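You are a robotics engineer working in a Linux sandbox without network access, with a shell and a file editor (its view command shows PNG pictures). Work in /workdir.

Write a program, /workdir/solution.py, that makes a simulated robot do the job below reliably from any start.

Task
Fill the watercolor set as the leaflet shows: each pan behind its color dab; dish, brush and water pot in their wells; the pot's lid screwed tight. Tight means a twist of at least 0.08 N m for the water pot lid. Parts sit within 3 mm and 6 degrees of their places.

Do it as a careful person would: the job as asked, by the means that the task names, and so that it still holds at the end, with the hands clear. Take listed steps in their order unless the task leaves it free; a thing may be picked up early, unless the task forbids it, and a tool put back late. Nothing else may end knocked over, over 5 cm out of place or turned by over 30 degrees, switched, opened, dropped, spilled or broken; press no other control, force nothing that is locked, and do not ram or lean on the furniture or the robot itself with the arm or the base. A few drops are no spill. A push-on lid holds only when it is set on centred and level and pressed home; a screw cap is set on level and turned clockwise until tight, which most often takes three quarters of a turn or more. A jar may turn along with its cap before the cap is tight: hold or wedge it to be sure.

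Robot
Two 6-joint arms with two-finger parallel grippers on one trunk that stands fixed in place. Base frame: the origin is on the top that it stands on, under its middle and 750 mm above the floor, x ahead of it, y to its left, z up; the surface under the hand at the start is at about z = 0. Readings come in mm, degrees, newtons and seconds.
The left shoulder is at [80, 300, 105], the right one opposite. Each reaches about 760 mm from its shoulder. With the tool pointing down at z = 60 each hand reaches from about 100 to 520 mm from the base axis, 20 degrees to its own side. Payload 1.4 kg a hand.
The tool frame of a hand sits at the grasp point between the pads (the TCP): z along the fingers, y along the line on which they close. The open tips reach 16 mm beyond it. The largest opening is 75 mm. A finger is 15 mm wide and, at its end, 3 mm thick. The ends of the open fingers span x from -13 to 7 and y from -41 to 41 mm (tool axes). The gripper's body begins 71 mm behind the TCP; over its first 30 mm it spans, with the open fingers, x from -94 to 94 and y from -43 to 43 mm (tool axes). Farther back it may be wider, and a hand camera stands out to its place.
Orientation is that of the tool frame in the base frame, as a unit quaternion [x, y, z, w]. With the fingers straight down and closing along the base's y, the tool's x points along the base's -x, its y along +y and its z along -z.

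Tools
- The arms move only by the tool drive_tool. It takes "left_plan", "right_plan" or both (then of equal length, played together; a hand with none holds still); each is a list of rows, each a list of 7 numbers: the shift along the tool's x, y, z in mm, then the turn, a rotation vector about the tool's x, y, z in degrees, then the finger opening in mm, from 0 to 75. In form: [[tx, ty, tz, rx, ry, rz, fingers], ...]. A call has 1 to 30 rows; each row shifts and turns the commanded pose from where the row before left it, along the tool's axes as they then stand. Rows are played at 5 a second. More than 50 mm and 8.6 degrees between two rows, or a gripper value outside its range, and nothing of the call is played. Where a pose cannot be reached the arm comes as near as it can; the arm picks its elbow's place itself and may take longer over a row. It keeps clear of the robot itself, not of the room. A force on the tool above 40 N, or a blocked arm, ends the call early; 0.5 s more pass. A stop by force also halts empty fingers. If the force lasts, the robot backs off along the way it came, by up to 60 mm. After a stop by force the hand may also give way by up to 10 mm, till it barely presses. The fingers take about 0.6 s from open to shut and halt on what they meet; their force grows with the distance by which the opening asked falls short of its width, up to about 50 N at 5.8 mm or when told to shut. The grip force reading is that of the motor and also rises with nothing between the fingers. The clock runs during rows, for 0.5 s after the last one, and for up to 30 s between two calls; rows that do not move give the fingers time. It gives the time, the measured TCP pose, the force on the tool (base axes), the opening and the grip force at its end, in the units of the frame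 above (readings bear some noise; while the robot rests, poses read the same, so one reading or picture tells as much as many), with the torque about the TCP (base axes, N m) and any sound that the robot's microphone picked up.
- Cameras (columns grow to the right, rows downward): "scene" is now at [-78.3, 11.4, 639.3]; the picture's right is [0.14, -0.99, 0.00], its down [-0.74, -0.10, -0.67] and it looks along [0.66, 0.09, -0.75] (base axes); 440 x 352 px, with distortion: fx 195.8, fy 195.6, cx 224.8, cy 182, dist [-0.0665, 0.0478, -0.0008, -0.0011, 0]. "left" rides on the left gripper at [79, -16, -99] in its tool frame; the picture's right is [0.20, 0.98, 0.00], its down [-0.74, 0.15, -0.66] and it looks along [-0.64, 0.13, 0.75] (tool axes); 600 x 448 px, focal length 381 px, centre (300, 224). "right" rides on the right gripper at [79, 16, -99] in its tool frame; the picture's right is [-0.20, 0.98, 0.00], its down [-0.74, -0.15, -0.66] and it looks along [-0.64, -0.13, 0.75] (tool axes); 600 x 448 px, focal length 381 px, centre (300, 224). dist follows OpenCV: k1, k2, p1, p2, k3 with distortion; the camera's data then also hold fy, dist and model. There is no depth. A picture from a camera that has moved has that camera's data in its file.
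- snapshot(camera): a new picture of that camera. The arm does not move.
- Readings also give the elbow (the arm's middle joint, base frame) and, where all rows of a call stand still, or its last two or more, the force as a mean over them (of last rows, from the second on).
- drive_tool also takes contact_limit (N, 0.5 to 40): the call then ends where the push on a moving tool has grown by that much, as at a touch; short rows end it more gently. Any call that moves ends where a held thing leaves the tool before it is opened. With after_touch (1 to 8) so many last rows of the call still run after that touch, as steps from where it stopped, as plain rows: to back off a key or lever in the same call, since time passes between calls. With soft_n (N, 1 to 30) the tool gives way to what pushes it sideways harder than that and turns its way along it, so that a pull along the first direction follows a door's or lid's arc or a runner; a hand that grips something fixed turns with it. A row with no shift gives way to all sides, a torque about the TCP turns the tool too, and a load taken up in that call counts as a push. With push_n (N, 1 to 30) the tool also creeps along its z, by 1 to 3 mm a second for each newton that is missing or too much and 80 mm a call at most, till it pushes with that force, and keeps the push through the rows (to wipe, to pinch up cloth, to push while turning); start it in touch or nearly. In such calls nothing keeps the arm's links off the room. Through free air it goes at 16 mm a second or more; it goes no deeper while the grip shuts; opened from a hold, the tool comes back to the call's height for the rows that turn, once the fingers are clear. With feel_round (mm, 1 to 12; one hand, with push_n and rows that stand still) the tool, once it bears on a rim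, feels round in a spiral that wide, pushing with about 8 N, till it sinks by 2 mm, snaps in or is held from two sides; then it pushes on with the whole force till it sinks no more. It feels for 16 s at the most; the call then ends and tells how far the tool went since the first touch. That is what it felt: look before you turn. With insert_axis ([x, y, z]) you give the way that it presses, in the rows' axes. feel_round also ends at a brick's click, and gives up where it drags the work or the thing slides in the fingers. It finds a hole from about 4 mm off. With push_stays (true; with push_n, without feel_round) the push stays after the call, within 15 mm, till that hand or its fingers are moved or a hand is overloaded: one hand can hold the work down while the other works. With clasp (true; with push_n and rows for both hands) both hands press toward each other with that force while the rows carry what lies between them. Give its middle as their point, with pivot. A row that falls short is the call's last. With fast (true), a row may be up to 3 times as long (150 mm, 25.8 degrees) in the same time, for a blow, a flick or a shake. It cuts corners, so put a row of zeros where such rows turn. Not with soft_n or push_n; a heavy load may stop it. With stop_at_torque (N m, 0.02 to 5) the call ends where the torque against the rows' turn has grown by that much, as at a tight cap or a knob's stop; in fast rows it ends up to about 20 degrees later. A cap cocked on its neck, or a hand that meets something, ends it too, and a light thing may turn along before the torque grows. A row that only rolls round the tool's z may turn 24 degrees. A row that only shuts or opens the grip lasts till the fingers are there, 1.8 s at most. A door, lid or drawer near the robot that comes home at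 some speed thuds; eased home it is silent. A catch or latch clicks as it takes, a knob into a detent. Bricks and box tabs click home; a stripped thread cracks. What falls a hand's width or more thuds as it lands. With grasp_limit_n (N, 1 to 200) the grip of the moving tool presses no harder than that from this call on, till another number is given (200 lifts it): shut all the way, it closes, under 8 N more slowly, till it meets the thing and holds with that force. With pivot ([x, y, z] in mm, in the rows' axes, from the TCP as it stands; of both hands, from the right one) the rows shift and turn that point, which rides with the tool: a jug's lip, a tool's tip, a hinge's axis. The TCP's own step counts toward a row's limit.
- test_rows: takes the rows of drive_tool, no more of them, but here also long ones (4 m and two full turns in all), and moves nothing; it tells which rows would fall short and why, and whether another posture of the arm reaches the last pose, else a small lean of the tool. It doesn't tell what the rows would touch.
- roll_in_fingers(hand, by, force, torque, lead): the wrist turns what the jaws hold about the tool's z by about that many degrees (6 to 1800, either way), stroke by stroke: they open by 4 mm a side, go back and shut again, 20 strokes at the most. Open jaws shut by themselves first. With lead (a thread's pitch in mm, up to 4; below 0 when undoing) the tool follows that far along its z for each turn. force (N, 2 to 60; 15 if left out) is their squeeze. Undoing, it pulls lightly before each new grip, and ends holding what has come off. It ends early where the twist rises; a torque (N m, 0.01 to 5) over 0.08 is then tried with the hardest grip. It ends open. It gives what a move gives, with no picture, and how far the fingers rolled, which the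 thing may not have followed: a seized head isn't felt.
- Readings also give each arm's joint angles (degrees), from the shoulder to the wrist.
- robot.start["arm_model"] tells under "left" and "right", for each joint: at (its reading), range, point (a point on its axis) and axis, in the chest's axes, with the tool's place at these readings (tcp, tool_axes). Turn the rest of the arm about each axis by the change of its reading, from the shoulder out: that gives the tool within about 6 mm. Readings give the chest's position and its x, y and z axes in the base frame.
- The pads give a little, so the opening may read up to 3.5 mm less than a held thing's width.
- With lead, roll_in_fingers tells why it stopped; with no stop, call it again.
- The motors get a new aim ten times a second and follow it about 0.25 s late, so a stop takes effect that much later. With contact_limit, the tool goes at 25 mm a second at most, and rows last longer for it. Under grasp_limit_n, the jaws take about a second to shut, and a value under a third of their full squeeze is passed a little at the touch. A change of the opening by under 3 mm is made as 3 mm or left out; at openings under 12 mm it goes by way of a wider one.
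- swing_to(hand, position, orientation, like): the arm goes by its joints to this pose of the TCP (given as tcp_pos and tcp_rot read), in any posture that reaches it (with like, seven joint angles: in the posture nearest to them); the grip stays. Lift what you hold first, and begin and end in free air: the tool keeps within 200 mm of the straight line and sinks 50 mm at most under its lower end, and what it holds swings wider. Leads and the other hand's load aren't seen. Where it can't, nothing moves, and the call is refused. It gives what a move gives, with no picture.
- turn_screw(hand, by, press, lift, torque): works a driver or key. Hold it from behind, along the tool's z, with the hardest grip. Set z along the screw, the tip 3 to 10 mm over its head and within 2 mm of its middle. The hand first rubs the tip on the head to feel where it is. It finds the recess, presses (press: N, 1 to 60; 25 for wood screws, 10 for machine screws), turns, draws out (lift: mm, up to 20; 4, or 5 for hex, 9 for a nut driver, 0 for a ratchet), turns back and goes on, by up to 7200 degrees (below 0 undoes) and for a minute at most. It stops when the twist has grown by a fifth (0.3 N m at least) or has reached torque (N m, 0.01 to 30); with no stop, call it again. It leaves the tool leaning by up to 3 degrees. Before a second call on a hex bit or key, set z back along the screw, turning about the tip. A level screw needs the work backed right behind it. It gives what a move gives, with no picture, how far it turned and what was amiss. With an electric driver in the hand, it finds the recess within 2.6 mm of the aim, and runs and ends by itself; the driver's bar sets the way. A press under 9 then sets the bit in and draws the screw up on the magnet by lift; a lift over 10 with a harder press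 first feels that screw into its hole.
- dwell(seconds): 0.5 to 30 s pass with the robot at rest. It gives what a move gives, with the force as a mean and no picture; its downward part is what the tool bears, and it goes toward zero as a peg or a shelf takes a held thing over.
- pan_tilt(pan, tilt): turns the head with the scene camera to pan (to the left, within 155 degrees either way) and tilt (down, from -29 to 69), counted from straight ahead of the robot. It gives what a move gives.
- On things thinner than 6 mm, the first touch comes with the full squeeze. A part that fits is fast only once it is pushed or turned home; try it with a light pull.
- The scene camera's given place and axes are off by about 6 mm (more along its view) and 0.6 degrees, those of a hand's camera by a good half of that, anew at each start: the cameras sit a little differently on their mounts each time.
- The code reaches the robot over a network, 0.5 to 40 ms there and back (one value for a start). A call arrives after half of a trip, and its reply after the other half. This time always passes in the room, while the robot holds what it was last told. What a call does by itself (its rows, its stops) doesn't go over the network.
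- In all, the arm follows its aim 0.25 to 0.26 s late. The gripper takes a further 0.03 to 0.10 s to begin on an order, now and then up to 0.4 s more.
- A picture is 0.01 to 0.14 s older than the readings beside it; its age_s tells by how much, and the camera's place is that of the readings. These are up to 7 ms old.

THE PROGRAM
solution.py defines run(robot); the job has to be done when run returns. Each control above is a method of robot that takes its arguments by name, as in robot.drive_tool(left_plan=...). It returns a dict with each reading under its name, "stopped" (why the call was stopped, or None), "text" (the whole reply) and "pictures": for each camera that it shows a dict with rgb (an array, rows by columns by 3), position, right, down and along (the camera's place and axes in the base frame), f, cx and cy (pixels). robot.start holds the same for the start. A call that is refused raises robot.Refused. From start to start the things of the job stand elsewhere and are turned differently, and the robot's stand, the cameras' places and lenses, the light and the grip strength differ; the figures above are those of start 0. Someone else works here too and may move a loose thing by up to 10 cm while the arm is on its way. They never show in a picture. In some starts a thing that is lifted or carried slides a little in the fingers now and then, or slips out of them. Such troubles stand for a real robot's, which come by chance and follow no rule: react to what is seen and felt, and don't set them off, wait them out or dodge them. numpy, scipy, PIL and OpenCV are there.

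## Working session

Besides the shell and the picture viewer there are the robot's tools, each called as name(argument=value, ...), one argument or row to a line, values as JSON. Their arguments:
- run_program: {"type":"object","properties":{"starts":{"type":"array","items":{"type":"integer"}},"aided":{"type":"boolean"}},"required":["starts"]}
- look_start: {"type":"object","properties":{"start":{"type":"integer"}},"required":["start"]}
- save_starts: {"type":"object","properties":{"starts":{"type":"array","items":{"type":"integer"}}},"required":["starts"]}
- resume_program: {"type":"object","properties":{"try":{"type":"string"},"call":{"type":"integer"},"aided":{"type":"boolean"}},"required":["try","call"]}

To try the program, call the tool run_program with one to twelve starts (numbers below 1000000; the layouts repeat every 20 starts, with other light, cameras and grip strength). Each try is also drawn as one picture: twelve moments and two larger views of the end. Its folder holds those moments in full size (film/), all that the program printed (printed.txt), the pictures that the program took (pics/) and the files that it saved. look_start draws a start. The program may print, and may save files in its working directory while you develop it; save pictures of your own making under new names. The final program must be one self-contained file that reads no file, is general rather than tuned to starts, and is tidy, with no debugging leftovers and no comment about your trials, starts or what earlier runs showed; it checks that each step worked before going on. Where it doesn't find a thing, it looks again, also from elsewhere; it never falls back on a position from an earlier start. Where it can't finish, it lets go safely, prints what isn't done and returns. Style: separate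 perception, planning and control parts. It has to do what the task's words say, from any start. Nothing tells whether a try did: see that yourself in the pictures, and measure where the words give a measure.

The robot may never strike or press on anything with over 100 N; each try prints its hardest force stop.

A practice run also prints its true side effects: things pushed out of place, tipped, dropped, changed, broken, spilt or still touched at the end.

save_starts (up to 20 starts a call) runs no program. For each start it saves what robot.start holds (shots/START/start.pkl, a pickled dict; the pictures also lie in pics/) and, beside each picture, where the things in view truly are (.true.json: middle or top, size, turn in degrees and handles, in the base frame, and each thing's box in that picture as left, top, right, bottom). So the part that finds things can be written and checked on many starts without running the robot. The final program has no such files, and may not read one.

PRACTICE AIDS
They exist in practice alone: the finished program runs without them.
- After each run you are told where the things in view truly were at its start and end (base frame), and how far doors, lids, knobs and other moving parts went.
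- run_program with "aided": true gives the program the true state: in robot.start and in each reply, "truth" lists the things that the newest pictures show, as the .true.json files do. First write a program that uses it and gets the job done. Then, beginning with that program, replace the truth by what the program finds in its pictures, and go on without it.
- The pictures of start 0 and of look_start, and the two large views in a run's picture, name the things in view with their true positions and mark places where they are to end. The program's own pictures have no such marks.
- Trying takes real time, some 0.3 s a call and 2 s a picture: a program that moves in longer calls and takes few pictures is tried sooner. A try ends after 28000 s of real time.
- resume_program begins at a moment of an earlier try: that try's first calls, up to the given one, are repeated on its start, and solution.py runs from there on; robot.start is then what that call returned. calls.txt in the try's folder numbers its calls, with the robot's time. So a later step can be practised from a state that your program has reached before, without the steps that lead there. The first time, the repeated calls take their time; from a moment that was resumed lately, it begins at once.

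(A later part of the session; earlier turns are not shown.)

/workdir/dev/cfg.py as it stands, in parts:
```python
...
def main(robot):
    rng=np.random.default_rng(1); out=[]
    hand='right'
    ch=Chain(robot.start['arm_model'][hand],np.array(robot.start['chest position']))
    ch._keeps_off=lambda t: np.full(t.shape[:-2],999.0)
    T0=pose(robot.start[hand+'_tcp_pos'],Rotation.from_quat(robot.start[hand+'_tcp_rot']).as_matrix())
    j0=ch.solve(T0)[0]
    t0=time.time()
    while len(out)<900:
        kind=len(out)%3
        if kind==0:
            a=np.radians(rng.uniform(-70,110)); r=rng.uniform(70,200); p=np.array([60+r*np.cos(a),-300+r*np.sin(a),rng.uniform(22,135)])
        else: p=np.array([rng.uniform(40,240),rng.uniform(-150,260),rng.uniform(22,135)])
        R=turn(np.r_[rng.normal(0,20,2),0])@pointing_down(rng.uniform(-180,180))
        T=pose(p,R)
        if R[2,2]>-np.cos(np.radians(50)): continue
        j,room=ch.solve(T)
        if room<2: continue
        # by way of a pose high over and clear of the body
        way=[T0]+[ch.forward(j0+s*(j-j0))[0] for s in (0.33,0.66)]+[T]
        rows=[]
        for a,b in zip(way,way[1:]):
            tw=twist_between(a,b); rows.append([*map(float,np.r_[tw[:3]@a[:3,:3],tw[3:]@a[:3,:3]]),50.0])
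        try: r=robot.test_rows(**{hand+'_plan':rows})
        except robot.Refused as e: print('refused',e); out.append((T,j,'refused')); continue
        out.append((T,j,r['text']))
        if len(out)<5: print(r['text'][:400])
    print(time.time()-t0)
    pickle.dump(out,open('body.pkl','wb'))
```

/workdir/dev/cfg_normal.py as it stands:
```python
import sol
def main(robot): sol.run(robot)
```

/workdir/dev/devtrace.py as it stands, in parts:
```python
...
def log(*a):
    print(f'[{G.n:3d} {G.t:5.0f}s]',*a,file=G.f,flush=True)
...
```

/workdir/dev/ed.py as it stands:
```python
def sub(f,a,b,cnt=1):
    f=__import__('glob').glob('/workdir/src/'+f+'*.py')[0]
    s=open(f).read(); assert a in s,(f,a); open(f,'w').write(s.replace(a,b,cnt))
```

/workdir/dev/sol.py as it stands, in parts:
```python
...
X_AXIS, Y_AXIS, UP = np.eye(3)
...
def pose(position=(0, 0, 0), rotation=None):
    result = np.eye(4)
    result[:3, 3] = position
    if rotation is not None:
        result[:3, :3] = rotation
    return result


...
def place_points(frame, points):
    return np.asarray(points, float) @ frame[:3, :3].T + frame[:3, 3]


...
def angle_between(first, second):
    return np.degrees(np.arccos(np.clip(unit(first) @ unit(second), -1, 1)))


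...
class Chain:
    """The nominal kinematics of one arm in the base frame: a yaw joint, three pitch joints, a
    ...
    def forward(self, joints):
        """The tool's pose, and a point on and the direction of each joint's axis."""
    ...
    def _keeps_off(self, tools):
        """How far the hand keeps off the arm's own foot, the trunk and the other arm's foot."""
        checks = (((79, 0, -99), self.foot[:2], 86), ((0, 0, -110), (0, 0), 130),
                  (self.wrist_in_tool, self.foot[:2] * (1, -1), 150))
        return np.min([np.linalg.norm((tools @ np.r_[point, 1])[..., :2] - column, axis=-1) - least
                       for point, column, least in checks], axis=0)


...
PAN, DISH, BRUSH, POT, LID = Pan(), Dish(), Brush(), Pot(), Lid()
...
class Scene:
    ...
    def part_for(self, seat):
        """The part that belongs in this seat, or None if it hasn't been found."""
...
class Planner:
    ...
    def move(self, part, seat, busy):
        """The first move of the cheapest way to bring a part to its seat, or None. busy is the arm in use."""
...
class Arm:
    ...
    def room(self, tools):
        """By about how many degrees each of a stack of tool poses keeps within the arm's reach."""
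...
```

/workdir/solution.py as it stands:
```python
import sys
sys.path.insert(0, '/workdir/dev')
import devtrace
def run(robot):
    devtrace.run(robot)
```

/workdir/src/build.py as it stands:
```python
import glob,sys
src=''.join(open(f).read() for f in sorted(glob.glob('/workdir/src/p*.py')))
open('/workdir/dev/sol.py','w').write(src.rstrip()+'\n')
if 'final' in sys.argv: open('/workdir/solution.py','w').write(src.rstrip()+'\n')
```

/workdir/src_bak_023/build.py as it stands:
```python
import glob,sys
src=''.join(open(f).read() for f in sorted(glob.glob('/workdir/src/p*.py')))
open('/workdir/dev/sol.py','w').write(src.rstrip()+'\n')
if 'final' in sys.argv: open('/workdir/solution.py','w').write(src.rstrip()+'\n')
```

run_program(
  starts=[2],
  aided=true,
)

```text
start 2: the program ran to its end; ended at 24 s after 900 calls; force stops 0; side effects: none; picture: runs/031_start2/film.png
truly, at the start (base frame, mm): large watercolor pan middle [339.0, 500.0, 19.0], turned 24.0 degrees; large watercolor pan middle [254.0, 503.0, 19.0], turned 114.0 degrees; large watercolor pan middle [250.0, -20.0, 19.0], turned -89.0 degrees; square water pot middle [266.0, -254.0, 33.0], turned 92.0 degrees; large watercolor pan middle [170.0, 360.0, 19.0], turned -99.0 degrees; large watercolor pan middle [330.0, 425.0, 19.0], turned -110.0 degrees; short wash brush middle [359.0, 170.0, 23.0], turned -90.0 degrees; large watercolor pan middle [178.0, -20.0, 19.0], turned -140.0 degrees; large watercolor pan middle [170.0, 425.0, 19.0], turned -94.0 degrees; large watercolor pan middle [170.0, 490.0, 19.0], turned -83.0 degrees; large watercolor pan middle [330.0, -20.0, 19.0], turned -110.0 degrees; large watercolor pan middle [250.0, 360.0, 19.0], turned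 -110.0 degrees; small mixing dish middle [97.0, -138.0, 14.0], turned 85.0 degrees; large watercolor pan middle [250.0, 425.0, 19.0], turned -102.0 degrees; large watercolor pan middle [330.0, 360.0, 19.0], turned -76.0 degrees; water pot lid middle [242.0, -110.0, 18.0], turned 173.0 degrees
truly, at the end (base frame, mm): large watercolor pan middle [339.0, 500.0, 19.0], turned 24.0 degrees; large watercolor pan middle [254.0, 503.0, 19.0], turned 114.0 degrees; large watercolor pan middle [250.0, -20.0, 19.0], turned -89.0 degrees; square water pot middle [266.0, -254.0, 33.0], turned 92.0 degrees; large watercolor pan middle [170.0, 360.0, 19.0], turned -99.0 degrees; large watercolor pan middle [330.0, 425.0, 19.0], turned -110.0 degrees; short wash brush middle [359.0, 170.0, 23.0], turned -90.0 degrees; large watercolor pan middle [178.0, -20.0, 19.0], turned -140.0 degrees; large watercolor pan middle [170.0, 425.0, 19.0], turned -94.0 degrees; large watercolor pan middle [170.0, 490.0, 19.0], turned -83.0 degrees; large watercolor pan middle [330.0, -20.0, 19.0], turned -110.0 degrees; large watercolor pan middle [250.0, 360.0, 19.0], turned -110.0 degrees; small mixing dish middle [97.0, -138.0, 14.0], turned 85.0 degrees; large watercolor pan middle [250.0, 425.0, 19.0], turned -102.0 degrees; large watercolor pan middle [330.0, 360.0, 19.0], turned -76.0 degrees; water pot lid middle [242.0, -110.0, 18.0], turned 173.0 degrees
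every row is in reach
every row is in reach
every row is in reach
right hand would fall short: row 3 (row 3: the arm would meet the robot's body; short by 19.0 mm and 9.0 degrees; another posture of the arm reaches the last pose)
82.85340070724487
```

```bash
cd /workdir/dev; cp cfg_normal.py cfg.py; cat > t34.py <<'E'
import pickle,re,collections
import numpy as np
from sol import *
from scipy.optimize import minimize
np.set_printoptions(precision=0,suppress=True,linewidth=200)
D=pickle.load(open('/workdir/runs/031_start2/body.pkl','rb'))
s=pickle.load(open('/workdir/shots/2/start.pkl','rb'))
ch=Chain(s['arm_model']['right'],np.array(s['chest position']))
print(collections.Counter(re.sub(r'[\d.]+ (mm|degrees)','N',t)[:170] for _,_,t in D).most_common(12))
T=np.array([d[0] for d in D]); bad=np.array(['row 3' in d[2] and 'body' in d[2] for d in D]); early=np.array([('row 1' in d[2] or 'row 2' in d[2] or 'rows 2' in d[2]) for d in D])
k=ch._keeps_off(T)
print(bad.sum(),early.sum())
for lo,hi in ((-999,-20),(-20,0),(0,6),(6,15),(15,25),(25,40),(40,60),(60,999)):
    m=(k>lo)&(k<=hi); print(lo,hi,m.sum(),bad[m].sum())
for i in np.flatnonzero(bad&(k>6))[:60]:
    _,pts,_=ch.forward(D[i][1])
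    print(T[i,:3,3],100*T[i,:3,2],'cam',place_points(T[i],(79,16,-99)),'j',D[i][1],'j5',pts[4],'k%.0f'%k[i],re.findall(r'short by [^;)]*',D[i][2]))
E
python3 t34.py
```

```text
[('every row is in reach', 714), ("right hand would fall short: row 3 (row 3: the arm would meet the robot's body; short by N and N; no clear posture reaches the last pose from here; it does with the tool ", 115), ("right hand would fall short: row 3 (row 3: the arm would meet the robot's body; short by N and N; no clear posture reaches the last pose from here)", 58), ("right hand would fall short: row 3 (row 3: the arm would meet the robot's body; short by N and N; another posture of the arm reaches the last pose)", 4), ('right hand would fall short: row 3 (row 3: the arm would meet the other arm; short by N and N; no clear posture reaches the last pose from here; it does with the tool tur', 4), ('right hand would fall short: row 3 (row 3: the arm would meet the other arm; short by N and N; no clear posture reaches the last pose from here)', 3), ("right hand would fall short: row 2, 3 (row 2: the arm would meet the robot's body; short by N and N; no clear posture reaches the last pose from here)", 2)]
177 2
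-999 -20 160 106
-20 0 115 24
0 6 40 3
6 15 61 9
15 25 70 4
25 40 102 12
40 60 113 4
60 999 239 15
[ 117. -142.   31.] [ 16.  23. -96.] cam [  28. -131.  122.] j [ 56. -37. 152.  48.  90.  69.] j5 [ 154. -160.  206.] k65 ['short by 5.0 mm and 0.0 degrees']
[ 195. -261.   46.] [ -7. -17. -98.] cam [ 261. -298.  149.] j [  40.  -25.  143.   71.   95. -108.] j5 [ 199. -184.  202.] k124 ['short by 11.0 mm and 7.0 degrees']
[  43. -145.   40.] [ 25.  34. -91.] cam [ -43. -220.   98.] j [104. -37. 149.  51. 109.  53.] j5 [  20. -135.  221.] k28 ['short by 4.0 mm and 1.0 degrees']
[ 192. -334.   51.] [   7.    2. -100.] cam [ 242. -279.  155.] j [-38. -35. 146.  66.  87.  86.] j5 [ 188. -398.  217.] k85 ['short by 6.0 mm and 3.0 degrees']
[ 141. -308.   64.] [-37. -40. -84.] cam [ 153. -195.  123.] j [  7. -14. 136.  83. 110.  77.] j5 [ 258. -275.  195.] k42 ['short by 21.0 mm and 5.0 degrees']
[  44. -201.   68.] [ 12. -12. -99.] cam [ -36. -232.  163.] j [ 92. -24. 137.  74.  97.  48.] j5 [  55. -111.  226.] k16 ['short by 7.0 mm and 1.0 degrees']
[ 132. -238.   61.] [-20. -46. -86.] cam [  92. -140.  133.] j [ 39.  -8. 133.  82. 103.  75.] j5 [ 230. -161.  190.] k65 ['short by 8.0 mm and 1.0 degrees']
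[  57. -226.   58.] [ 26. -15. -96.] cam [ -40. -244.  138.] j [ 95. -30. 143.  77. 104.  61.] j5 [  47. -137.  215.] k15 ['short by 36.0 mm and 5.0 degrees']
[  42. -222.   36.] [  3. -46. -89.] cam [  93. -230.  152.] j [108.  -3. 139.  71.  83. -37.] j5 [ -9. -89. 153.] k6 ['short by 85.0 mm and 33.0 degrees']
[  61. -101.   36.] [ 19.  40. -90.] cam [ 110. -107.  153.] j [ 120.  -36.  158.   42.  111. -103.] j5 [ -21. -158.  178.] k20 ['short by 35.0 mm and 19.0 degrees']
[ 141. -405.   28.] [  5.  15. -99.] cam [ 177. -351.  138.] j [-71. -13. 141.  59.  85.  38.] j5 [ 130. -507.  181.] k26 ['short by 7.0 mm and 3.0 degrees']
[  23. -191.   85.] [ 24. -30. -92.] cam [ -24. -235.  195.] j [109.  -4. 125.  81.  97.  25.] j5 [-24. -64. 211.] k8 ['short by 29.0 mm and 7.0 degrees']
[ 196. -285.   67.] [-15.  33. -93.] cam [ 271. -264.  169.] j [-29. -19. 139.  78.  77.  95.] j5 [ 228. -393.  202.] k117 ['short by 5.0 mm and 3.0 degrees']
[  20. -147.   38.] [ 28.  12. -95.] cam [  44. -220.  140.] j [127. -10. 137.  57. 107. -15.] j5 [ -84. -108.  187.] k6 ['short by 108.0 mm and 42.0 degrees']
[ 186. -334.   51.] [-17. -21. -96.] cam [ 211. -392.  162.] j [ 17. -22. 143.  72.  99. -89.] j5 [ 237. -246.  196.] k102 ['short by 6.0 mm and 3.0 degrees']
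[  44. -122.   44.] [-39. -16. -91.] cam [  53. -177.  159.] j [ 77.   6. 125.  65.  70.  -1.] j5 [126. -17. 173.] k6 ['short by 6.0 mm and 1.0 degrees']
[  92. -148.   37.] [ 16.  -8. -98.] cam [ 128. -200.  148.] j [ 99. -11. 138.  60.  99. -43.] j5 [ 25. -69. 188.] k27 ['short by 5.0 mm and 2.0 degrees']
[100. 222.  63.] [ 25.  56. -79.] cam [ 14. 216. 158.] j [ 85.  25. 101.  18. 101. 113.] j5 [ 99. 138. 214.] k45 ['short by 16.0 mm and 2.0 degrees']
[ 125. -413.   75.] [-35.  -5. -93.] cam [ 132. -482.  182.] j [ -25.  -22.  138.   82.  101. -102.] j5 [ 226. -378.  213.] k119 ['short by 12.0 mm and 4.0 degrees']
[ 105. -387.   36.] [ 33.  27. -90.] cam [  -1. -385.  106.] j [-77. -23. 145.  70.  67. -73.] j5 [  99. -476.  191.] k32 ['short by 22.0 mm and 3.0 degrees']
[  60. -173.   26.] [-23. -38. -90.] cam [   8. -108.  122.] j [ 66.  -0. 137.  70.  87.  73.] j5 [156. -86. 150.] k27 ['short by 52.0 mm and 5.0 degrees']
[ 114. -414.   66.] [ 25.   2. -97.] cam [ 160. -383.  181.] j [-99. -27. 142.  68.  76.  45.] j5 [  31. -482.  216.] k28 ['short by 14.0 mm and 9.0 degrees']
[ 123. -371.   64.] [-34. -17. -92.] cam [ 188. -284.  131.] j [-37. -26. 139.  77. 110.  69.] j5 [ 202. -408.  221.] k29 ['short by 18.0 mm and 6.0 degrees']
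[103. 172.  53.] [-16.  17. -97.] cam [199. 165. 138.] j [  86.   35.   76.   60.   80. -110.] j5 [ 91. 170. 226.] k22 ['short by 15.0 mm and 4.0 degrees']
[ 132. -218.   39.] [ 29. -23. -93.] cam [  33. -167.  102.] j [ 60. -30. 146.  68. 112.  72.] j5 [ 144. -152.  205.] k35 ['short by 17.0 mm and 2.0 degrees']
[  42. -193.   39.] [  2. -25. -97.] cam [  92. -228.  151.] j [108. -11. 138.  67.  87. -35.] j5 [ -8. -90. 183.] k8 ['short by 59.0 mm and 23.0 degrees']
[ 128. -343.   46.] [-21.  51. -84.] cam [  72. -415.  135.] j [-37.  -6. 137.  78.  74. -68.] j5 [ 230. -428.  168.] k43 ['short by 16.0 mm and 2.0 degrees']
[ 121. -436.   69.] [ 32.   6. -94.] cam [ 155. -485.  182.] j [-104.  -28.  143.   72.   73.   96.] j5 [  19. -467.  208.] k111 ['short by 15.0 mm and 12.0 degrees']
[ 160. -268.   71.] [-17.  52. -84.] cam [ 217. -257.  185.] j [-39. -15. 143.  80.  73.  63.] j5 [ 201. -413.  172.] k64 ['short by 21.0 mm and 10.0 degrees']
[ 63. 237.  47.] [ 44.  60. -67.] cam [-50. 215. 100.] j [ 94.  29. 101.  10. 119.  96.] j5 [ 28. 152. 196.] k31 ['short by 33.0 mm and 4.0 degrees']
[ 158. -355.   37.] [ -4.  36. -93.] cam [ 241. -400.  122.] j [-63. -22. 146.  76.  82. 112.] j5 [ 137. -451.  179.] k113 ['short by 32.0 mm and 21.0 degrees']
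[ 111. -217.   61.] [-14. -23. -96.] cam [ 107. -118.  141.] j [ 41. -29. 141.  83.  94. 108.] j5 [ 182. -194.  218.] k93 ['short by 32.0 mm and 7.0 degrees']
[ 100. -149.   31.] [-18.  27. -95.] cam [  41. -161.  144.] j [ 44. -22. 148.  51.  71.  44.] j5 [ 202. -164.  183.] k39 ['short by 5.0 mm and 0.0 degrees']
[ 185. -258.   42.] [-15.  14. -98.] cam [ 242. -204.  142.] j [-10. -26. 145.  70.  84. 100.] j5 [ 232. -329.  195.] k110 ['short by 14.0 mm and 6.0 degrees']
[ 161. -271.   55.] [ 12. -15. -98.] cam [ 137. -334.  162.] j [ 51. -32. 146.  68. 101. -42.] j5 [ 164. -171.  209.] k13 ['short by 22.0 mm and 8.0 degrees']
[  76. -190.   35.] [-17. -48. -86.] cam [ 104. -214.  157.] j [ 83.   8. 130.  72.  84. -26.] j5 [ 94. -40. 141.] k22 ['short by 41.0 mm and 13.0 degrees']
[  44. -164.   67.] [-11.  -7. -99.] cam [ 135. -163.  157.] j [106. -27. 137.  72.  83. -82.] j5 [   8. -120.  236.] k36 ['short by 13.0 mm and 7.0 degrees']
[ 147. -397.   37.] [ 28.  12. -95.] cam [ 196. -401.  155.] j [-90. -26. 150.  64.  74.  71.] j5 [  61. -470.  177.] k71 ['short by 19.0 mm and 13.0 degrees']
[ 120. -253.  100.] [-10. -13. -99.] cam [  66. -190.  197.] j [ 23. -31. 134.  85.  95.  50.] j5 [ 211. -236.  257.] k10 ['short by 32.0 mm and 3.0 degrees']
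[ 184. -245.   72.] [ 44. -17. -88.] cam [ 170. -297.  187.] j [ 76. -32. 148.  68. 118. -50.] j5 [  98. -144.  198.] k36 ['short by 6.0 mm and 4.0 degrees']
[  96. -197.   76.] [ -6. -10. -99.] cam [  37. -141.  173.] j [ 49. -29. 138.  78.  91.  73.] j5 [ 172. -169.  236.] k62 ['short by 14.0 mm and 1.0 degrees']
[ 104. -206.   65.] [-32.   8. -94.] cam [  92. -149.  179.] j [ 22. -24. 143.  77.  79.  63.] j5 [ 222. -235.  199.] k54 ['short by 26.0 mm and 4.0 degrees']
[ 54. 165.  49.] [   1.   -4. -100.] cam [130. 195. 148.] j [  96.   44.   62.   77.   90. -114.] j5 [ 11. 188. 214.] k7 ['short by 42.0 mm and 12.0 degrees']
[ 103. -194.   54.] [-18.   8. -98.] cam [  78. -134.  165.] j [ 31. -31. 146.  72.  81.  76.] j5 [ 198. -217.  204.] k69 ['short by 38.0 mm and 5.0 degrees']
```

```bash
cd /workdir/dev; cat > t35.py <<'E'
import pickle,re,collections,itertools
import numpy as np
from sol import *
np.set_printoptions(precision=0,suppress=True,linewidth=200)
D=pickle.load(open('/workdir/runs/031_start2/body.pkl','rb'))
s=pickle.load(open('/workdir/shots/2/start.pkl','rb'))
ch=Chain(s['arm_model']['right'],np.array(s['chest position']))
D=[d for d in D if 'other arm' not in d[2]]
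T=np.array([d[0] for d in D]); J=np.array([d[1] for d in D]); bad=np.array(['body' in d[2] for d in D])
P=np.array([ch.forward(j)[1] for j in J])
print(ch.wrist_in_tool)
def seg(p,a,b):
    d=b-a; t=np.clip(((p-a)*d).sum(-1)/(d*d).sum(-1),0,1); return np.linalg.norm(p-a-t[:,None]*d,axis=1)
obs={}
for x in (60,):
    obs[f'own{x}']=lambda p,x=x:np.linalg.norm(p[:,:2]-(x,-300),axis=1)
    obs[f'oth{x}']=lambda p,x=x:np.linalg.norm(p[:,:2]-(x,300),axis=1)
for x in (-100,-80,-60,-40,-20,0): obs[f'trunk{x}']=lambda p,x=x:np.linalg.norm(p[:,:2]-(x,0),axis=1)
obs['upper']=lambda p:seg(p,P[:,1],P[:,2])
obs['shoulder']=lambda p:np.linalg.norm(p-P[:,1],axis=1)
obs['ownball']=lambda p:np.linalg.norm(p-(60,-300,105),axis=1)
pts=[(x,y,z) for x in (-94,-70,-44,0,44,79,94) for y in (0,16) for z in (-30,-60,-85,-100,-130,-160)]
F={}
for o,f in obs.items():
    for p in pts: F[o,p]=f((T@np.r_[p,1])[:,:3])
    F[o,'j5']=f(P[:,4]); F[o,'j4']=f(P[:,3])
F['j3','']=-J[:,2]
left=bad.copy()
for _ in range(9):
    best=None
    for k,v in F.items():
        r=np.sort(v[~bad])[2]; c=(left&(v<r)).sum()
        if best is None or c>best[0]: best=(c,k,r)
    print(best,left.sum()); left&=~(F[best[1]]<best[2])
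for i in np.flatnonzero(left): print(T[i,:3,3],100*T[i,:3,2],J[i],re.findall(r'short by [^;)]*',D[i][2]))
E
python3 t35.py
```

```text
[ -44.    0. -166.]
(np.int64(49), ('ownball', (0, 0, -85)), np.float64(123.91730619828292)) 179
(np.int64(43), ('trunk-60', (-44, 0, -85)), np.float64(117.84242386583826)) 130
(np.int64(13), ('upper', (-44, 0, -100)), np.float64(127.05130472531859)) 87
(np.int64(12), ('trunk-60', (79, 0, -130)), np.float64(74.72010024824992)) 74
(np.int64(12), ('upper', (79, 16, -130)), np.float64(66.47513273511876)) 62
(np.int64(7), ('oth60', 'j4'), np.float64(145.5412604177029)) 50
(np.int64(7), ('trunk-100', 'j4'), np.float64(109.63483623103987)) 43
(np.int64(3), ('oth60', (0, 0, -30)), np.float64(98.31993143909537)) 36
(np.int64(3), ('trunk-40', (-44, 16, -100)), np.float64(94.61134082915218)) 33
[  23. -140.   83.] [ -7. -15. -99.] [109. -12. 125.  74.  83. -60.] ['short by 19.0 mm and 9.0 degrees']
[ 117. -142.   31.] [ 16.  23. -96.] [ 56. -37. 152.  48.  90.  69.] ['short by 5.0 mm and 0.0 degrees']
[  43. -145.   40.] [ 25.  34. -91.] [104. -37. 149.  51. 109.  53.] ['short by 4.0 mm and 1.0 degrees']
[113. 212.  45.] [  5.  43. -90.] [ 89.  37.  78.  40.  92. -66.] ['short by 5.0 mm and 1.0 degrees']
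[ 49. 187.  49.] [ -4.  40. -91.] [ 92.  37.  74.  46.  88. -16.] ['short by 18.0 mm and 3.0 degrees']
[ 132. -238.   61.] [-20. -46. -86.] [ 39.  -8. 133.  82. 103.  75.] ['short by 8.0 mm and 1.0 degrees']
[ 40. -63.  55.] [ -8.  13. -99.] [ 86.  -4. 125.  52.  85.  29.] ['short by 30.0 mm and 4.0 degrees']
[ 141. -405.   28.] [  5.  15. -99.] [-71. -13. 141.  59.  85.  38.] ['short by 7.0 mm and 3.0 degrees']
[  20. -147.   38.] [ 28.  12. -95.] [127. -10. 137.  57. 107. -15.] ['short by 108.0 mm and 42.0 degrees']
[79. 22. 58.] [-36.   3. -93.] [ 83.  16. 101.  64.  69. -77.] ['short by 8.0 mm and 2.0 degrees']
[ 87. -50.  28.] [ 23.  40. -88.] [107. -16. 149.  26. 110. -79.] ['short by 42.0 mm and 18.0 degrees']
[95. 35. 27.] [ 30. -12. -95.] [ 96.  32.  90.  66. 106. -33.] ['short by 26.0 mm and 7.0 degrees']
[  44. -122.   44.] [-39. -16. -91.] [ 77.   6. 125.  65.  70.  -1.] ['short by 6.0 mm and 1.0 degrees']
[  92. -148.   37.] [ 16.  -8. -98.] [ 99. -11. 138.  60.  99. -43.] ['short by 5.0 mm and 2.0 degrees']
[100. 222.  63.] [ 25.  56. -79.] [ 85.  25. 101.  18. 101. 113.] ['short by 16.0 mm and 2.0 degrees']
[  44. -203.   81.] [-15. -41. -90.] [ 94.  -6. 129.  81.  80. -28.] ['short by 10.0 mm and 3.0 degrees']
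[  63. -102.   30.] [ 13.   2. -99.] [108. -13. 140.  55.  98. -93.] ['short by 54.0 mm and 29.0 degrees']
[  60. -173.   26.] [-23. -38. -90.] [ 66.  -0. 137.  70.  87.  73.] ['short by 52.0 mm and 5.0 degrees']
[ 114. -414.   66.] [ 25.   2. -97.] [-99. -27. 142.  68.  76.  45.] ['short by 14.0 mm and 9.0 degrees']
[ 152. -249.  112.] [ 38. -37. -85.] [ 81. -20. 135.  85. 116. -16.] ['short by 5.0 mm and 3.0 degrees']
[103. 172.  53.] [-16.  17. -97.] [  86.   35.   76.   60.   80. -110.] ['short by 15.0 mm and 4.0 degrees']
[  42. -193.   39.] [  2. -25. -97.] [108. -11. 138.  67.  87. -35.] ['short by 59.0 mm and 23.0 degrees']
[ 109. -223.   74.] [-29. -49. -82.] [ 55.   5. 127.  83.  92.  15.] ['short by 17.0 mm and 3.0 degrees']
[ 100. -149.   31.] [-18.  27. -95.] [ 44. -22. 148.  51.  71.  44.] ['short by 5.0 mm and 0.0 degrees']
[ 141. -131.   29.] [ 41. -39. -83.] [ 96.  12. 129.  66. 112. -61.] ['short by 9.0 mm and 6.0 degrees']
[  76. -190.   35.] [-17. -48. -86.] [ 83.   8. 130.  72.  84. -26.] ['short by 41.0 mm and 13.0 degrees']
[  44. -164.   67.] [-11.  -7. -99.] [106. -27. 137.  72.  83. -82.] ['short by 13.0 mm and 7.0 degrees']
[72. 13. 63.] [ -3.  66. -75.] [ 81. -15. 140.  14.  82.  21.] ['short by 5.0 mm and 1.0 degrees']
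[  43. -121.   88.] [-17. -24. -96.] [ 87.   3. 115.  77.  81.   1.] ['short by 7.0 mm and 2.0 degrees']
[ 54. 165.  49.] [   1.   -4. -100.] [  96.   44.   62.   77.   90. -114.] ['short by 42.0 mm and 12.0 degrees']
```

```bash
cd /workdir/dev; cat > t36.py <<'E'
exec(open('t35.py').read().split("obs={}")[0])
from scipy.optimize import minimize
rng=np.random.default_rng(0)
def tp(p): return (T@np.r_[p,1])[:,:3]
def segtool(a,b,f,n=7): return np.min([f(tp(np.array(a)+t*(np.array(b)-a))) for t in np.linspace(0,1,n)],axis=0)
def model(v):
    own=lambda p:np.linalg.norm(p[:,:2]-(60,-300),axis=1)
    oth=lambda p:np.linalg.norm(p[:,:2]-(60,300),axis=1)
    trunk=lambda p:np.linalg.norm(p[:,:2]-(v[0],0),axis=1)
    ends=[(v[1],0,v[2]),(v[3],0,v[4]),(-44,0,-166),(0,0,v[5])]
    rad=[v[6],v[7],v[8],v[9]]
    k=[]
    for e,r in zip(ends,rad):
        p=tp(e)
        k+=[own(p)-r-v[10],oth(p)-r-v[11],trunk(p)-r-v[12]]
    k.append((v[13]-J[:,2])*4)
    return np.min(k,axis=0)
def loss(v):
    k=model(v); return (np.logaddexp(0,k[bad]/5).sum()*2+np.logaddexp(0,-k[~bad]/5).sum())
best=None
for it in range(6):
    v0=np.array([-40,70,-110,-70,-90,-60,40,40,50,40,45,70,60,148.])+rng.normal(0,8,14)*(it>0)
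    r=minimize(loss,v0,method='Powell',options=dict(maxfev=6000))
    k=model(r.x); print(round(r.fun),r.x,'bad accepted',(bad&(k>6)).sum(),'good rejected',(~bad&(k<6)).sum())
    if best is None or r.fun<best.fun: best=r
k=model(best.x)
for i in np.flatnonzero(bad&(k>6)): print(T[i,:3,3],100*T[i,:3,2],J[i],round(k[i]),re.findall(r'short by [^;)]*',D[i][2]))
k=ch._keeps_off(T); print('old',(bad&(k>6)).sum(),(~bad&(k<6)).sum(),bad.sum(),(~bad).sum())
E
python3 t36.py
```

```text
[ -44.    0. -166.]
328 [ -62.   83. -133.  -31.  -77.  -31.    8.   75.   49.   60.   55.   48.   63.  152.] bad accepted 15 good rejected 91
330 [ -66.   80. -134.  -29.  -79.  -29.   13.   81.   53.   63.   52.   44.   61.  155.] bad accepted 17 good rejected 88
335 [ -63.   78. -134.  -31.  -87.  -31.   23.   89.   65.   71.   45.   36.   49.  196.] bad accepted 17 good rejected 90
340 [ -70.   88. -140.  -23.  -45.  -44.   23.   98.   65.   30.   34.   26.   51.  152.] bad accepted 14 good rejected 85
590 [ -55.   77. -158.  -31.  -93.   29.   -0.   60.   39.   12.  -65.   69.   68.  138.] bad accepted 24 good rejected 114
327 [ -63.   84. -135.  -33.  -81.  -30.   11.   79.   50.   64.   52.   44.   59.  152.] bad accepted 17 good rejected 91
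[  43. -145.   40.] [ 25.  34. -91.] [104. -37. 149.  51. 109.  53.] 12 ['short by 4.0 mm and 1.0 degrees']
[  97. -146.   34.] [ 21.  -1. -98.] [ 92. -11. 137.  55. 102.  -8.] 13 ['short by 10.0 mm and 3.0 degrees']
[ 141. -405.   28.] [  5.  15. -99.] [-71. -13. 141.  59.  85.  38.] 20 ['short by 7.0 mm and 3.0 degrees']
[ 215. -236.   42.] [ 49. -38. -78.] [ 62.  -8. 143.  53. 128.  -9.] 8 ['short by 14.0 mm and 6.0 degrees']
[ 127. -108.   68.] [ 66. -12. -74.] [111.   1. 135.  69. 125. -84.] 9 ['short by 38.0 mm and 29.0 degrees']
[79. 22. 58.] [-36.   3. -93.] [ 83.  16. 101.  64.  69. -77.] 8 ['short by 8.0 mm and 2.0 degrees']
[  44. -122.   44.] [-39. -16. -91.] [ 77.   6. 125.  65.  70.  -1.] 26 ['short by 6.0 mm and 1.0 degrees']
[  92. -148.   37.] [ 16.  -8. -98.] [ 99. -11. 138.  60.  99. -43.] 29 ['short by 5.0 mm and 2.0 degrees']
[ 97. 159.  39.] [ 34.  -2. -94.] [ 88.  53.  47.  81. 110.  66.] 9 ['short by 23.0 mm and 1.0 degrees']
[  60. -173.   26.] [-23. -38. -90.] [ 66.  -0. 137.  70.  87.  73.] 23 ['short by 52.0 mm and 5.0 degrees']
[103. 172.  53.] [-16.  17. -97.] [  86.   35.   76.   60.   80. -110.] 30 ['short by 15.0 mm and 4.0 degrees']
[ 100. -149.   31.] [-18.  27. -95.] [ 44. -22. 148.  51.  71.  44.] 15 ['short by 5.0 mm and 0.0 degrees']
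[ 141. -131.   29.] [ 41. -39. -83.] [ 96.  12. 129.  66. 112. -61.] 6 ['short by 9.0 mm and 6.0 degrees']
[  76. -190.   35.] [-17. -48. -86.] [ 83.   8. 130.  72.  84. -26.] 11 ['short by 41.0 mm and 13.0 degrees']
[  44. -164.   67.] [-11.  -7. -99.] [106. -27. 137.  72.  83. -82.] 12 ['short by 13.0 mm and 7.0 degrees']
[72. 13. 63.] [ -3.  66. -75.] [ 81. -15. 140.  14.  82.  21.] 13 ['short by 5.0 mm and 1.0 degrees']
[ 54. 165.  49.] [   1.   -4. -100.] [  96.   44.   62.   77.   90. -114.] 27 ['short by 42.0 mm and 12.0 degrees']
old 46 176 179 714
```

```bash
cd /workdir/dev; cat > t37.py <<'E'
import glob,pickle,os,sys
import numpy as np
from sol import *
np.set_printoptions(precision=0,suppress=True,linewidth=200)
def keep(T,foot):
    balls=(((83,0,-134),10),((-32,0,-80),78),((-44,0,-166),50),((0,0,-31),60))
    cols=((foot[:2],52),(foot[:2]*(1,-1),46),((-63,0),61))
    return np.array([[np.linalg.norm((T@np.r_[p,1])[...,:2]-c,axis=-1)-r-q for c,q in cols] for p,r in balls])
allk=[]
for d in sorted(glob.glob('/workdir/runs/0[123]*')):
    if not os.path.exists(d+'/rec.pkl') or '031' in d: continue
    R=pickle.load(open(d+'/rec.pkl','rb')); last=None
    if 'arm_model' not in R['start']: continue
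    chs={h:Chain(R['start']['arm_model'][h],np.array(R['start']['chest position'])) for h in ('left','right')}
    for i,(n,k,r) in enumerate(R['calls']):
        if n!='drive_tool': continue
        hand='left' if 'left_plan' in k else 'right'; ch=chs[hand]
        T=pose(r[hand+'_tcp_pos'],Rotation.from_quat(r[hand+'_tcp_rot']).as_matrix())
        K=keep(T,ch.foot)
        if "robot's body" in r.get('text',''):
            if last is None or np.linalg.norm(T[:3,3]-last)>8 or '030' in d:
                print(os.path.basename(d),i+1,hand,'BLOCK' if r['stopped'] else 'short',T[:3,3],'k %.0f'%K.min(),np.unravel_index(K.argmin(),K.shape),'old %.0f'%ch._keeps_off(T))
            last=T[:3,3]
        elif K.min()<12: allk.append((os.path.basename(d),i+1,hand,T[:3,3],round(K.min()),np.array(np.unravel_index(K.argmin(),K.shape))))
print(len(allk))
for a in allk[::max(1,len(allk)//25)]: print(*a)
E
python3 t37.py | sed 's/np.int64//g'
```

```text
011_start1 407 left short [127.  13.  87.] k -6 ((2), (2)) old -33
011_start1 527 right short [ 170. -214.   74.] k -1 ((0), (0)) old -22
011_start2 294 left short [  72. -152.   74.] k 34 ((1), (1)) old 13
011_start2 397 left short [ 64. -53. 105.] k -44 ((0), (2)) old -72
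011_start2 427 left BLOCK [162. 322. 110.] k -13 ((3), (0)) old -33
011_start2 477 left short [162. -29.  40.] k 38 ((0), (2)) old -13
017_start46 339 right BLOCK [ 168. -231.   84.] k 10 ((1), (0)) old 3
017_start46 340 right short [ 159. -233.   79.] k 2 ((1), (0)) old 7
017_start51 286 right short [ 155. -218.   82.] k 4 ((1), (0)) old 6
024_start102 350 left short [  71. -154.   78.] k 24 ((1), (2)) old 23
024_start102 355 left short [  82. -151.   69.] k 47 ((1), (1)) old 27
025_start119 170 left short [ 200. -140.   57.] k 51 ((1), (1)) old 17
030_start142 321 left short [  72. -155.   76.] k 28 ((1), (2)) old 25
030_start142 326 left short [  71. -152.   70.] k 40 ((1), (1)) old 22
030_start142 332 left short [  72. -155.   78.] k 23 ((1), (2)) old 25
030_start142 341 right short [  95. -141.   36.] k 34 ((1), (0)) old 38
030_start142 342 right short [  95. -141.   36.] k 34 ((1), (0)) old 38
030_start142 343 right short [  94. -142.   36.] k 33 ((1), (0)) old 38
030_start146 315 right BLOCK [ 172. -238.   84.] k 14 ((3), (0)) old 5
88
011_start0 62 right [ 216. -278.  103.] -3 [0 0]
011_start1 415 left [128.  10.  84.] -5 [2 2]
011_start1 420 left [ 34. 205. 182.] -93 [2 0]
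011_start1 425 left [ 12. 256. 160.] -107 [1 0]
011_start1 461 left [  9. 256. 160.] -105 [1 0]
011_start1 465 left [  7. 257. 162.] -106 [1 0]
011_start1 470 left [ 15. 257. 165.] -116 [1 0]
011_start1 475 left [ 20. 253. 172.] -121 [1 0]
011_start1 479 left [ 26. 236. 187.] -105 [1 0]
011_start1 502 left [  2. 253. 188.] -107 [1 0]
011_start1 506 left [  6. 257. 190.] -112 [1 0]
011_start1 511 left [ -5. 258. 198.] -102 [1 0]
011_start1 535 right [ 172. -215.   74.] 1 [0 0]
011_start2 131 left [164. 367.  37.] 11 [3 0]
011_start2 134 left [165. 366.  62.] 11 [3 0]
011_start2 368 left [ 81. -85. 166.] -19 [0 2]
011_start2 558 left [160. 342. 104.] -3 [3 0]
013_start2 164 left [163. 368.  37.] 10 [3 0]
013_start2 167 left [165. 368.  62.] 12 [3 0]
016_start27 319 left [180. 255.  61.] 11 [1 0]
016_start27 323 left [180. 253.  57.] 9 [1 0]
016_start27 326 left [180. 258.  84.] 8 [1 0]
017_start46 344 right [ 154. -226.   32.] 9 [3 0]
017_start46 347 right [ 156. -225.   58.] 11 [3 0]
024_start102 166 left [165. 365.  53.] 10 [3 0]
024_start102 169 left [164. 368.  36.] 11 [3 0]
026_start61 124 right [ 179. -238.   36.] 8 [1 0]
026_start61 127 right [ 179. -237.   37.] 9 [1 0]
030_start142 136 left [163. 366.  50.] 8 [3 0]
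030_start142 141 left [165. 368.  37.] 12 [3 0]
```

```bash
cd /workdir/dev; cat ed.py; python3 - <<'E'
from ed import sub
sub('p2','''        """How far the hand keeps off the arm's own foot, the trunk and the other arm's foot."""
        checks = (((79, 0, -99), self.foot[:2], 86), ((0, 0, -110), (0, 0), 130),
                  (self.wrist_in_tool, self.foot[:2] * (1, -1), 150))
        return np.min([np.linalg.norm((tools @ np.r_[point, 1])[..., :2] - column, axis=-1) - least
                       for point, column, least in checks], axis=0)
''','''        """How far the hand keeps off three columns: the arm's own foot, the other arm's foot and the trunk."""
        columns = np.array([self.foot[:2], self.foot[:2] * (1, -1), self.TRUNK])
        return np.min([np.linalg.norm((tools @ np.r_[point, 1])[..., None, :2] - columns, axis=-1) - least
                       for point, least in self.LEAST_DISTANCES], axis=(0, -1))
''')
sub('p2','''    sideways wrist joint and a roll joint."""
''','''    sideways wrist joint and a roll joint."""
    TRUNK = (-63.0, 0.0)
    # The camera, the gripper's body, the wrist and the fingers (tool axes), and how near each may come to the columns.
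    LEAST_DISTANCES = (((83, 0, -134), (65, 65, 75)), ((-32, 0, -80), (128, 125, 140)),
                       ((-44, 0, -166), (100, 178, 115)), ((0, 0, -31), (108, 110, 120)))
''')
E
cd ..; python3 src/build.py; cd dev; cat > t38.py <<'E'
import glob,sys,re,pickle
from devtrace import *
class Rb: pass
for run in sys.argv[1:]:
    d=glob.glob(f'/workdir/runs/{run}')[0]
    L=open(d+'/log.txt').read()
    fills=re.findall(r'\[\s*(\d+)\s+\d+s\] FILL (.*)\n\[.*?\] PLAN [^:]*: (\w+) .*?(tilt \d+->\d+)',L)
    for n,name,hand,tilt in fills:
        job=pickle.Unpickler
        SH={s.name:s for s in (PAN,DISH,BRUSH,POT,LID)}
        class Un(pickle.Unpickler):
            def persistent_load(s,n): return SH[n]
        job,_=Un(open(f'{d}/state_{n}.pkl','rb')).load()
        for a in job.arms: a.barred.clear()
        seat=[s for s in job.scene.seats if s.name==name][0]; part=job.scene.part_for(seat)
        if part is None: continue
        m=job.planner.move(part,seat,job.busy)
        if m is None: print(run,name,part.middle,'NONE'); continue
        t0,t1=m.start@m.grip,m.target@m.grip
        new=f'tilt {angle_between(t0[:3,2],-UP):.0f}->{angle_between(t1[:3,2],-UP):.0f}'
        if (m.arm.hand,new)!=(hand,tilt): print(os.path.basename(d) if 0 else run,name,part.middle,hand,tilt,'=>',m.arm.hand,new,m.rest is not None,'room',m.arm.room(t0[None]))
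E
python3 t38.py 030_start142 030_start146 030_start141 030_start154 030_start143 030_start145 030_start148 030_start149
```

```text
def sub(f,a,b,cnt=1):
    f=__import__('glob').glob('/workdir/src/'+f+'*.py')[0]
    s=open(f).read(); assert a in s,(f,a); open(f,'w').write(s.replace(a,b,cnt))
030_start142 dish [-138.6 -308.5   13.4] left tilt 15->0 => right tilt 15->0 False room [15.8]
030_start146 dish [-130.  -344.    15.3] right tilt 9->20 => right tilt 2->20 False room [5.1]
030_start141 water pot [-152.6 -265.3   18. ] right tilt 20->50 => right tilt 30->50 True room [13.]
030_start154 water pot [-162.7 -246.1   18. ] right tilt 10->10 => left tilt 0->0 True room [15.1]
030_start143 dish [-119.5 -300.4   18.2] left tilt 20->10 => right tilt 19->10 False room [14.5]
030_start148 dish [-118.  -304.2   18.9] left tilt 16->20 => right tilt 23->10 False room [9.5]
```

```bash
cd /workdir; awk 'length>120{print FILENAME": "FNR": "$0}' src/p*.py; python3 -m pyflakes dev/sol.py 2>&1 | head; python3 - <<'E'
import re,ast,collections
s=open('/workdir/dev/sol.py').read()
t=ast.parse(s)
names=collections.Counter(re.findall(r'[A-Za-z_]\w*',s))
for n in ast.walk(t):
    if isinstance(n,(ast.FunctionDef,ast.ClassDef)) and names[n.name]<2: print('unused def',n.name)
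    if isinstance(n,ast.Name) and isinstance(n.ctx,ast.Store) and names[n.id]<2: print('unused',n.id,n.lineno)
    if isinstance(n,ast.Attribute) and isinstance(n.ctx,ast.Store) and len(re.findall(r'\.'+n.attr+r'\b',s))<2: print('unused attr',n.attr,n.lineno)
    if isinstance(n,ast.alias) and names[(n.asname or n.name)]<2: print('unused import',n.name)
E
```

```text
src/p4_shapes.py: 317:             fits += [fit_resting(picture, shape, fit.pose) for fit in fits if fit.support > 0.5 and fit.pose[2, 2] < 0.995]
src/p5_scene.py: 70:         return np.hypot(*offset[:2]) < 3 and -self.travel - 3 < offset[2] < 2.5 and self.shape.apart(frame, self.goal)[1] < 6
src/p6_plan.py: 130:         others = [(0, np.eye(4)), (UP * (seat.depth - seat.travel + 18 if seat else 25), np.eye(4)), (0, pose(-UP * self.HOVER))]
src/p6_plan.py: 251:         return [station(-slack, seat.depth + 5, 1), station(-slack, seat.depth - dip, 1), station(4.5, seat.depth - dip, 1),
src/p6_plan.py: 295:         self.shows = (sample(margins, lens.project(local).clip(-5, 999))[..., 0] * ranges / lens.focal > 24) & (ranges < 285)
src/p6_plan.py: 315:         fresh = np.linalg.norm(self.tools[:, None, :3, 3] - self.tools[tried, :3, 3], axis=2).min(axis=1, initial=99) > 60
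src/p8_job.py: 255:             free = held and arm.follow([Planner.lid_grip(seat, *step) for step in zip(yaws, heights)], stop_at_torque=torque)
python3.13: No module named pyflakes
unused attr used 434
unused attr force 1624
unused attr torque 1624
```

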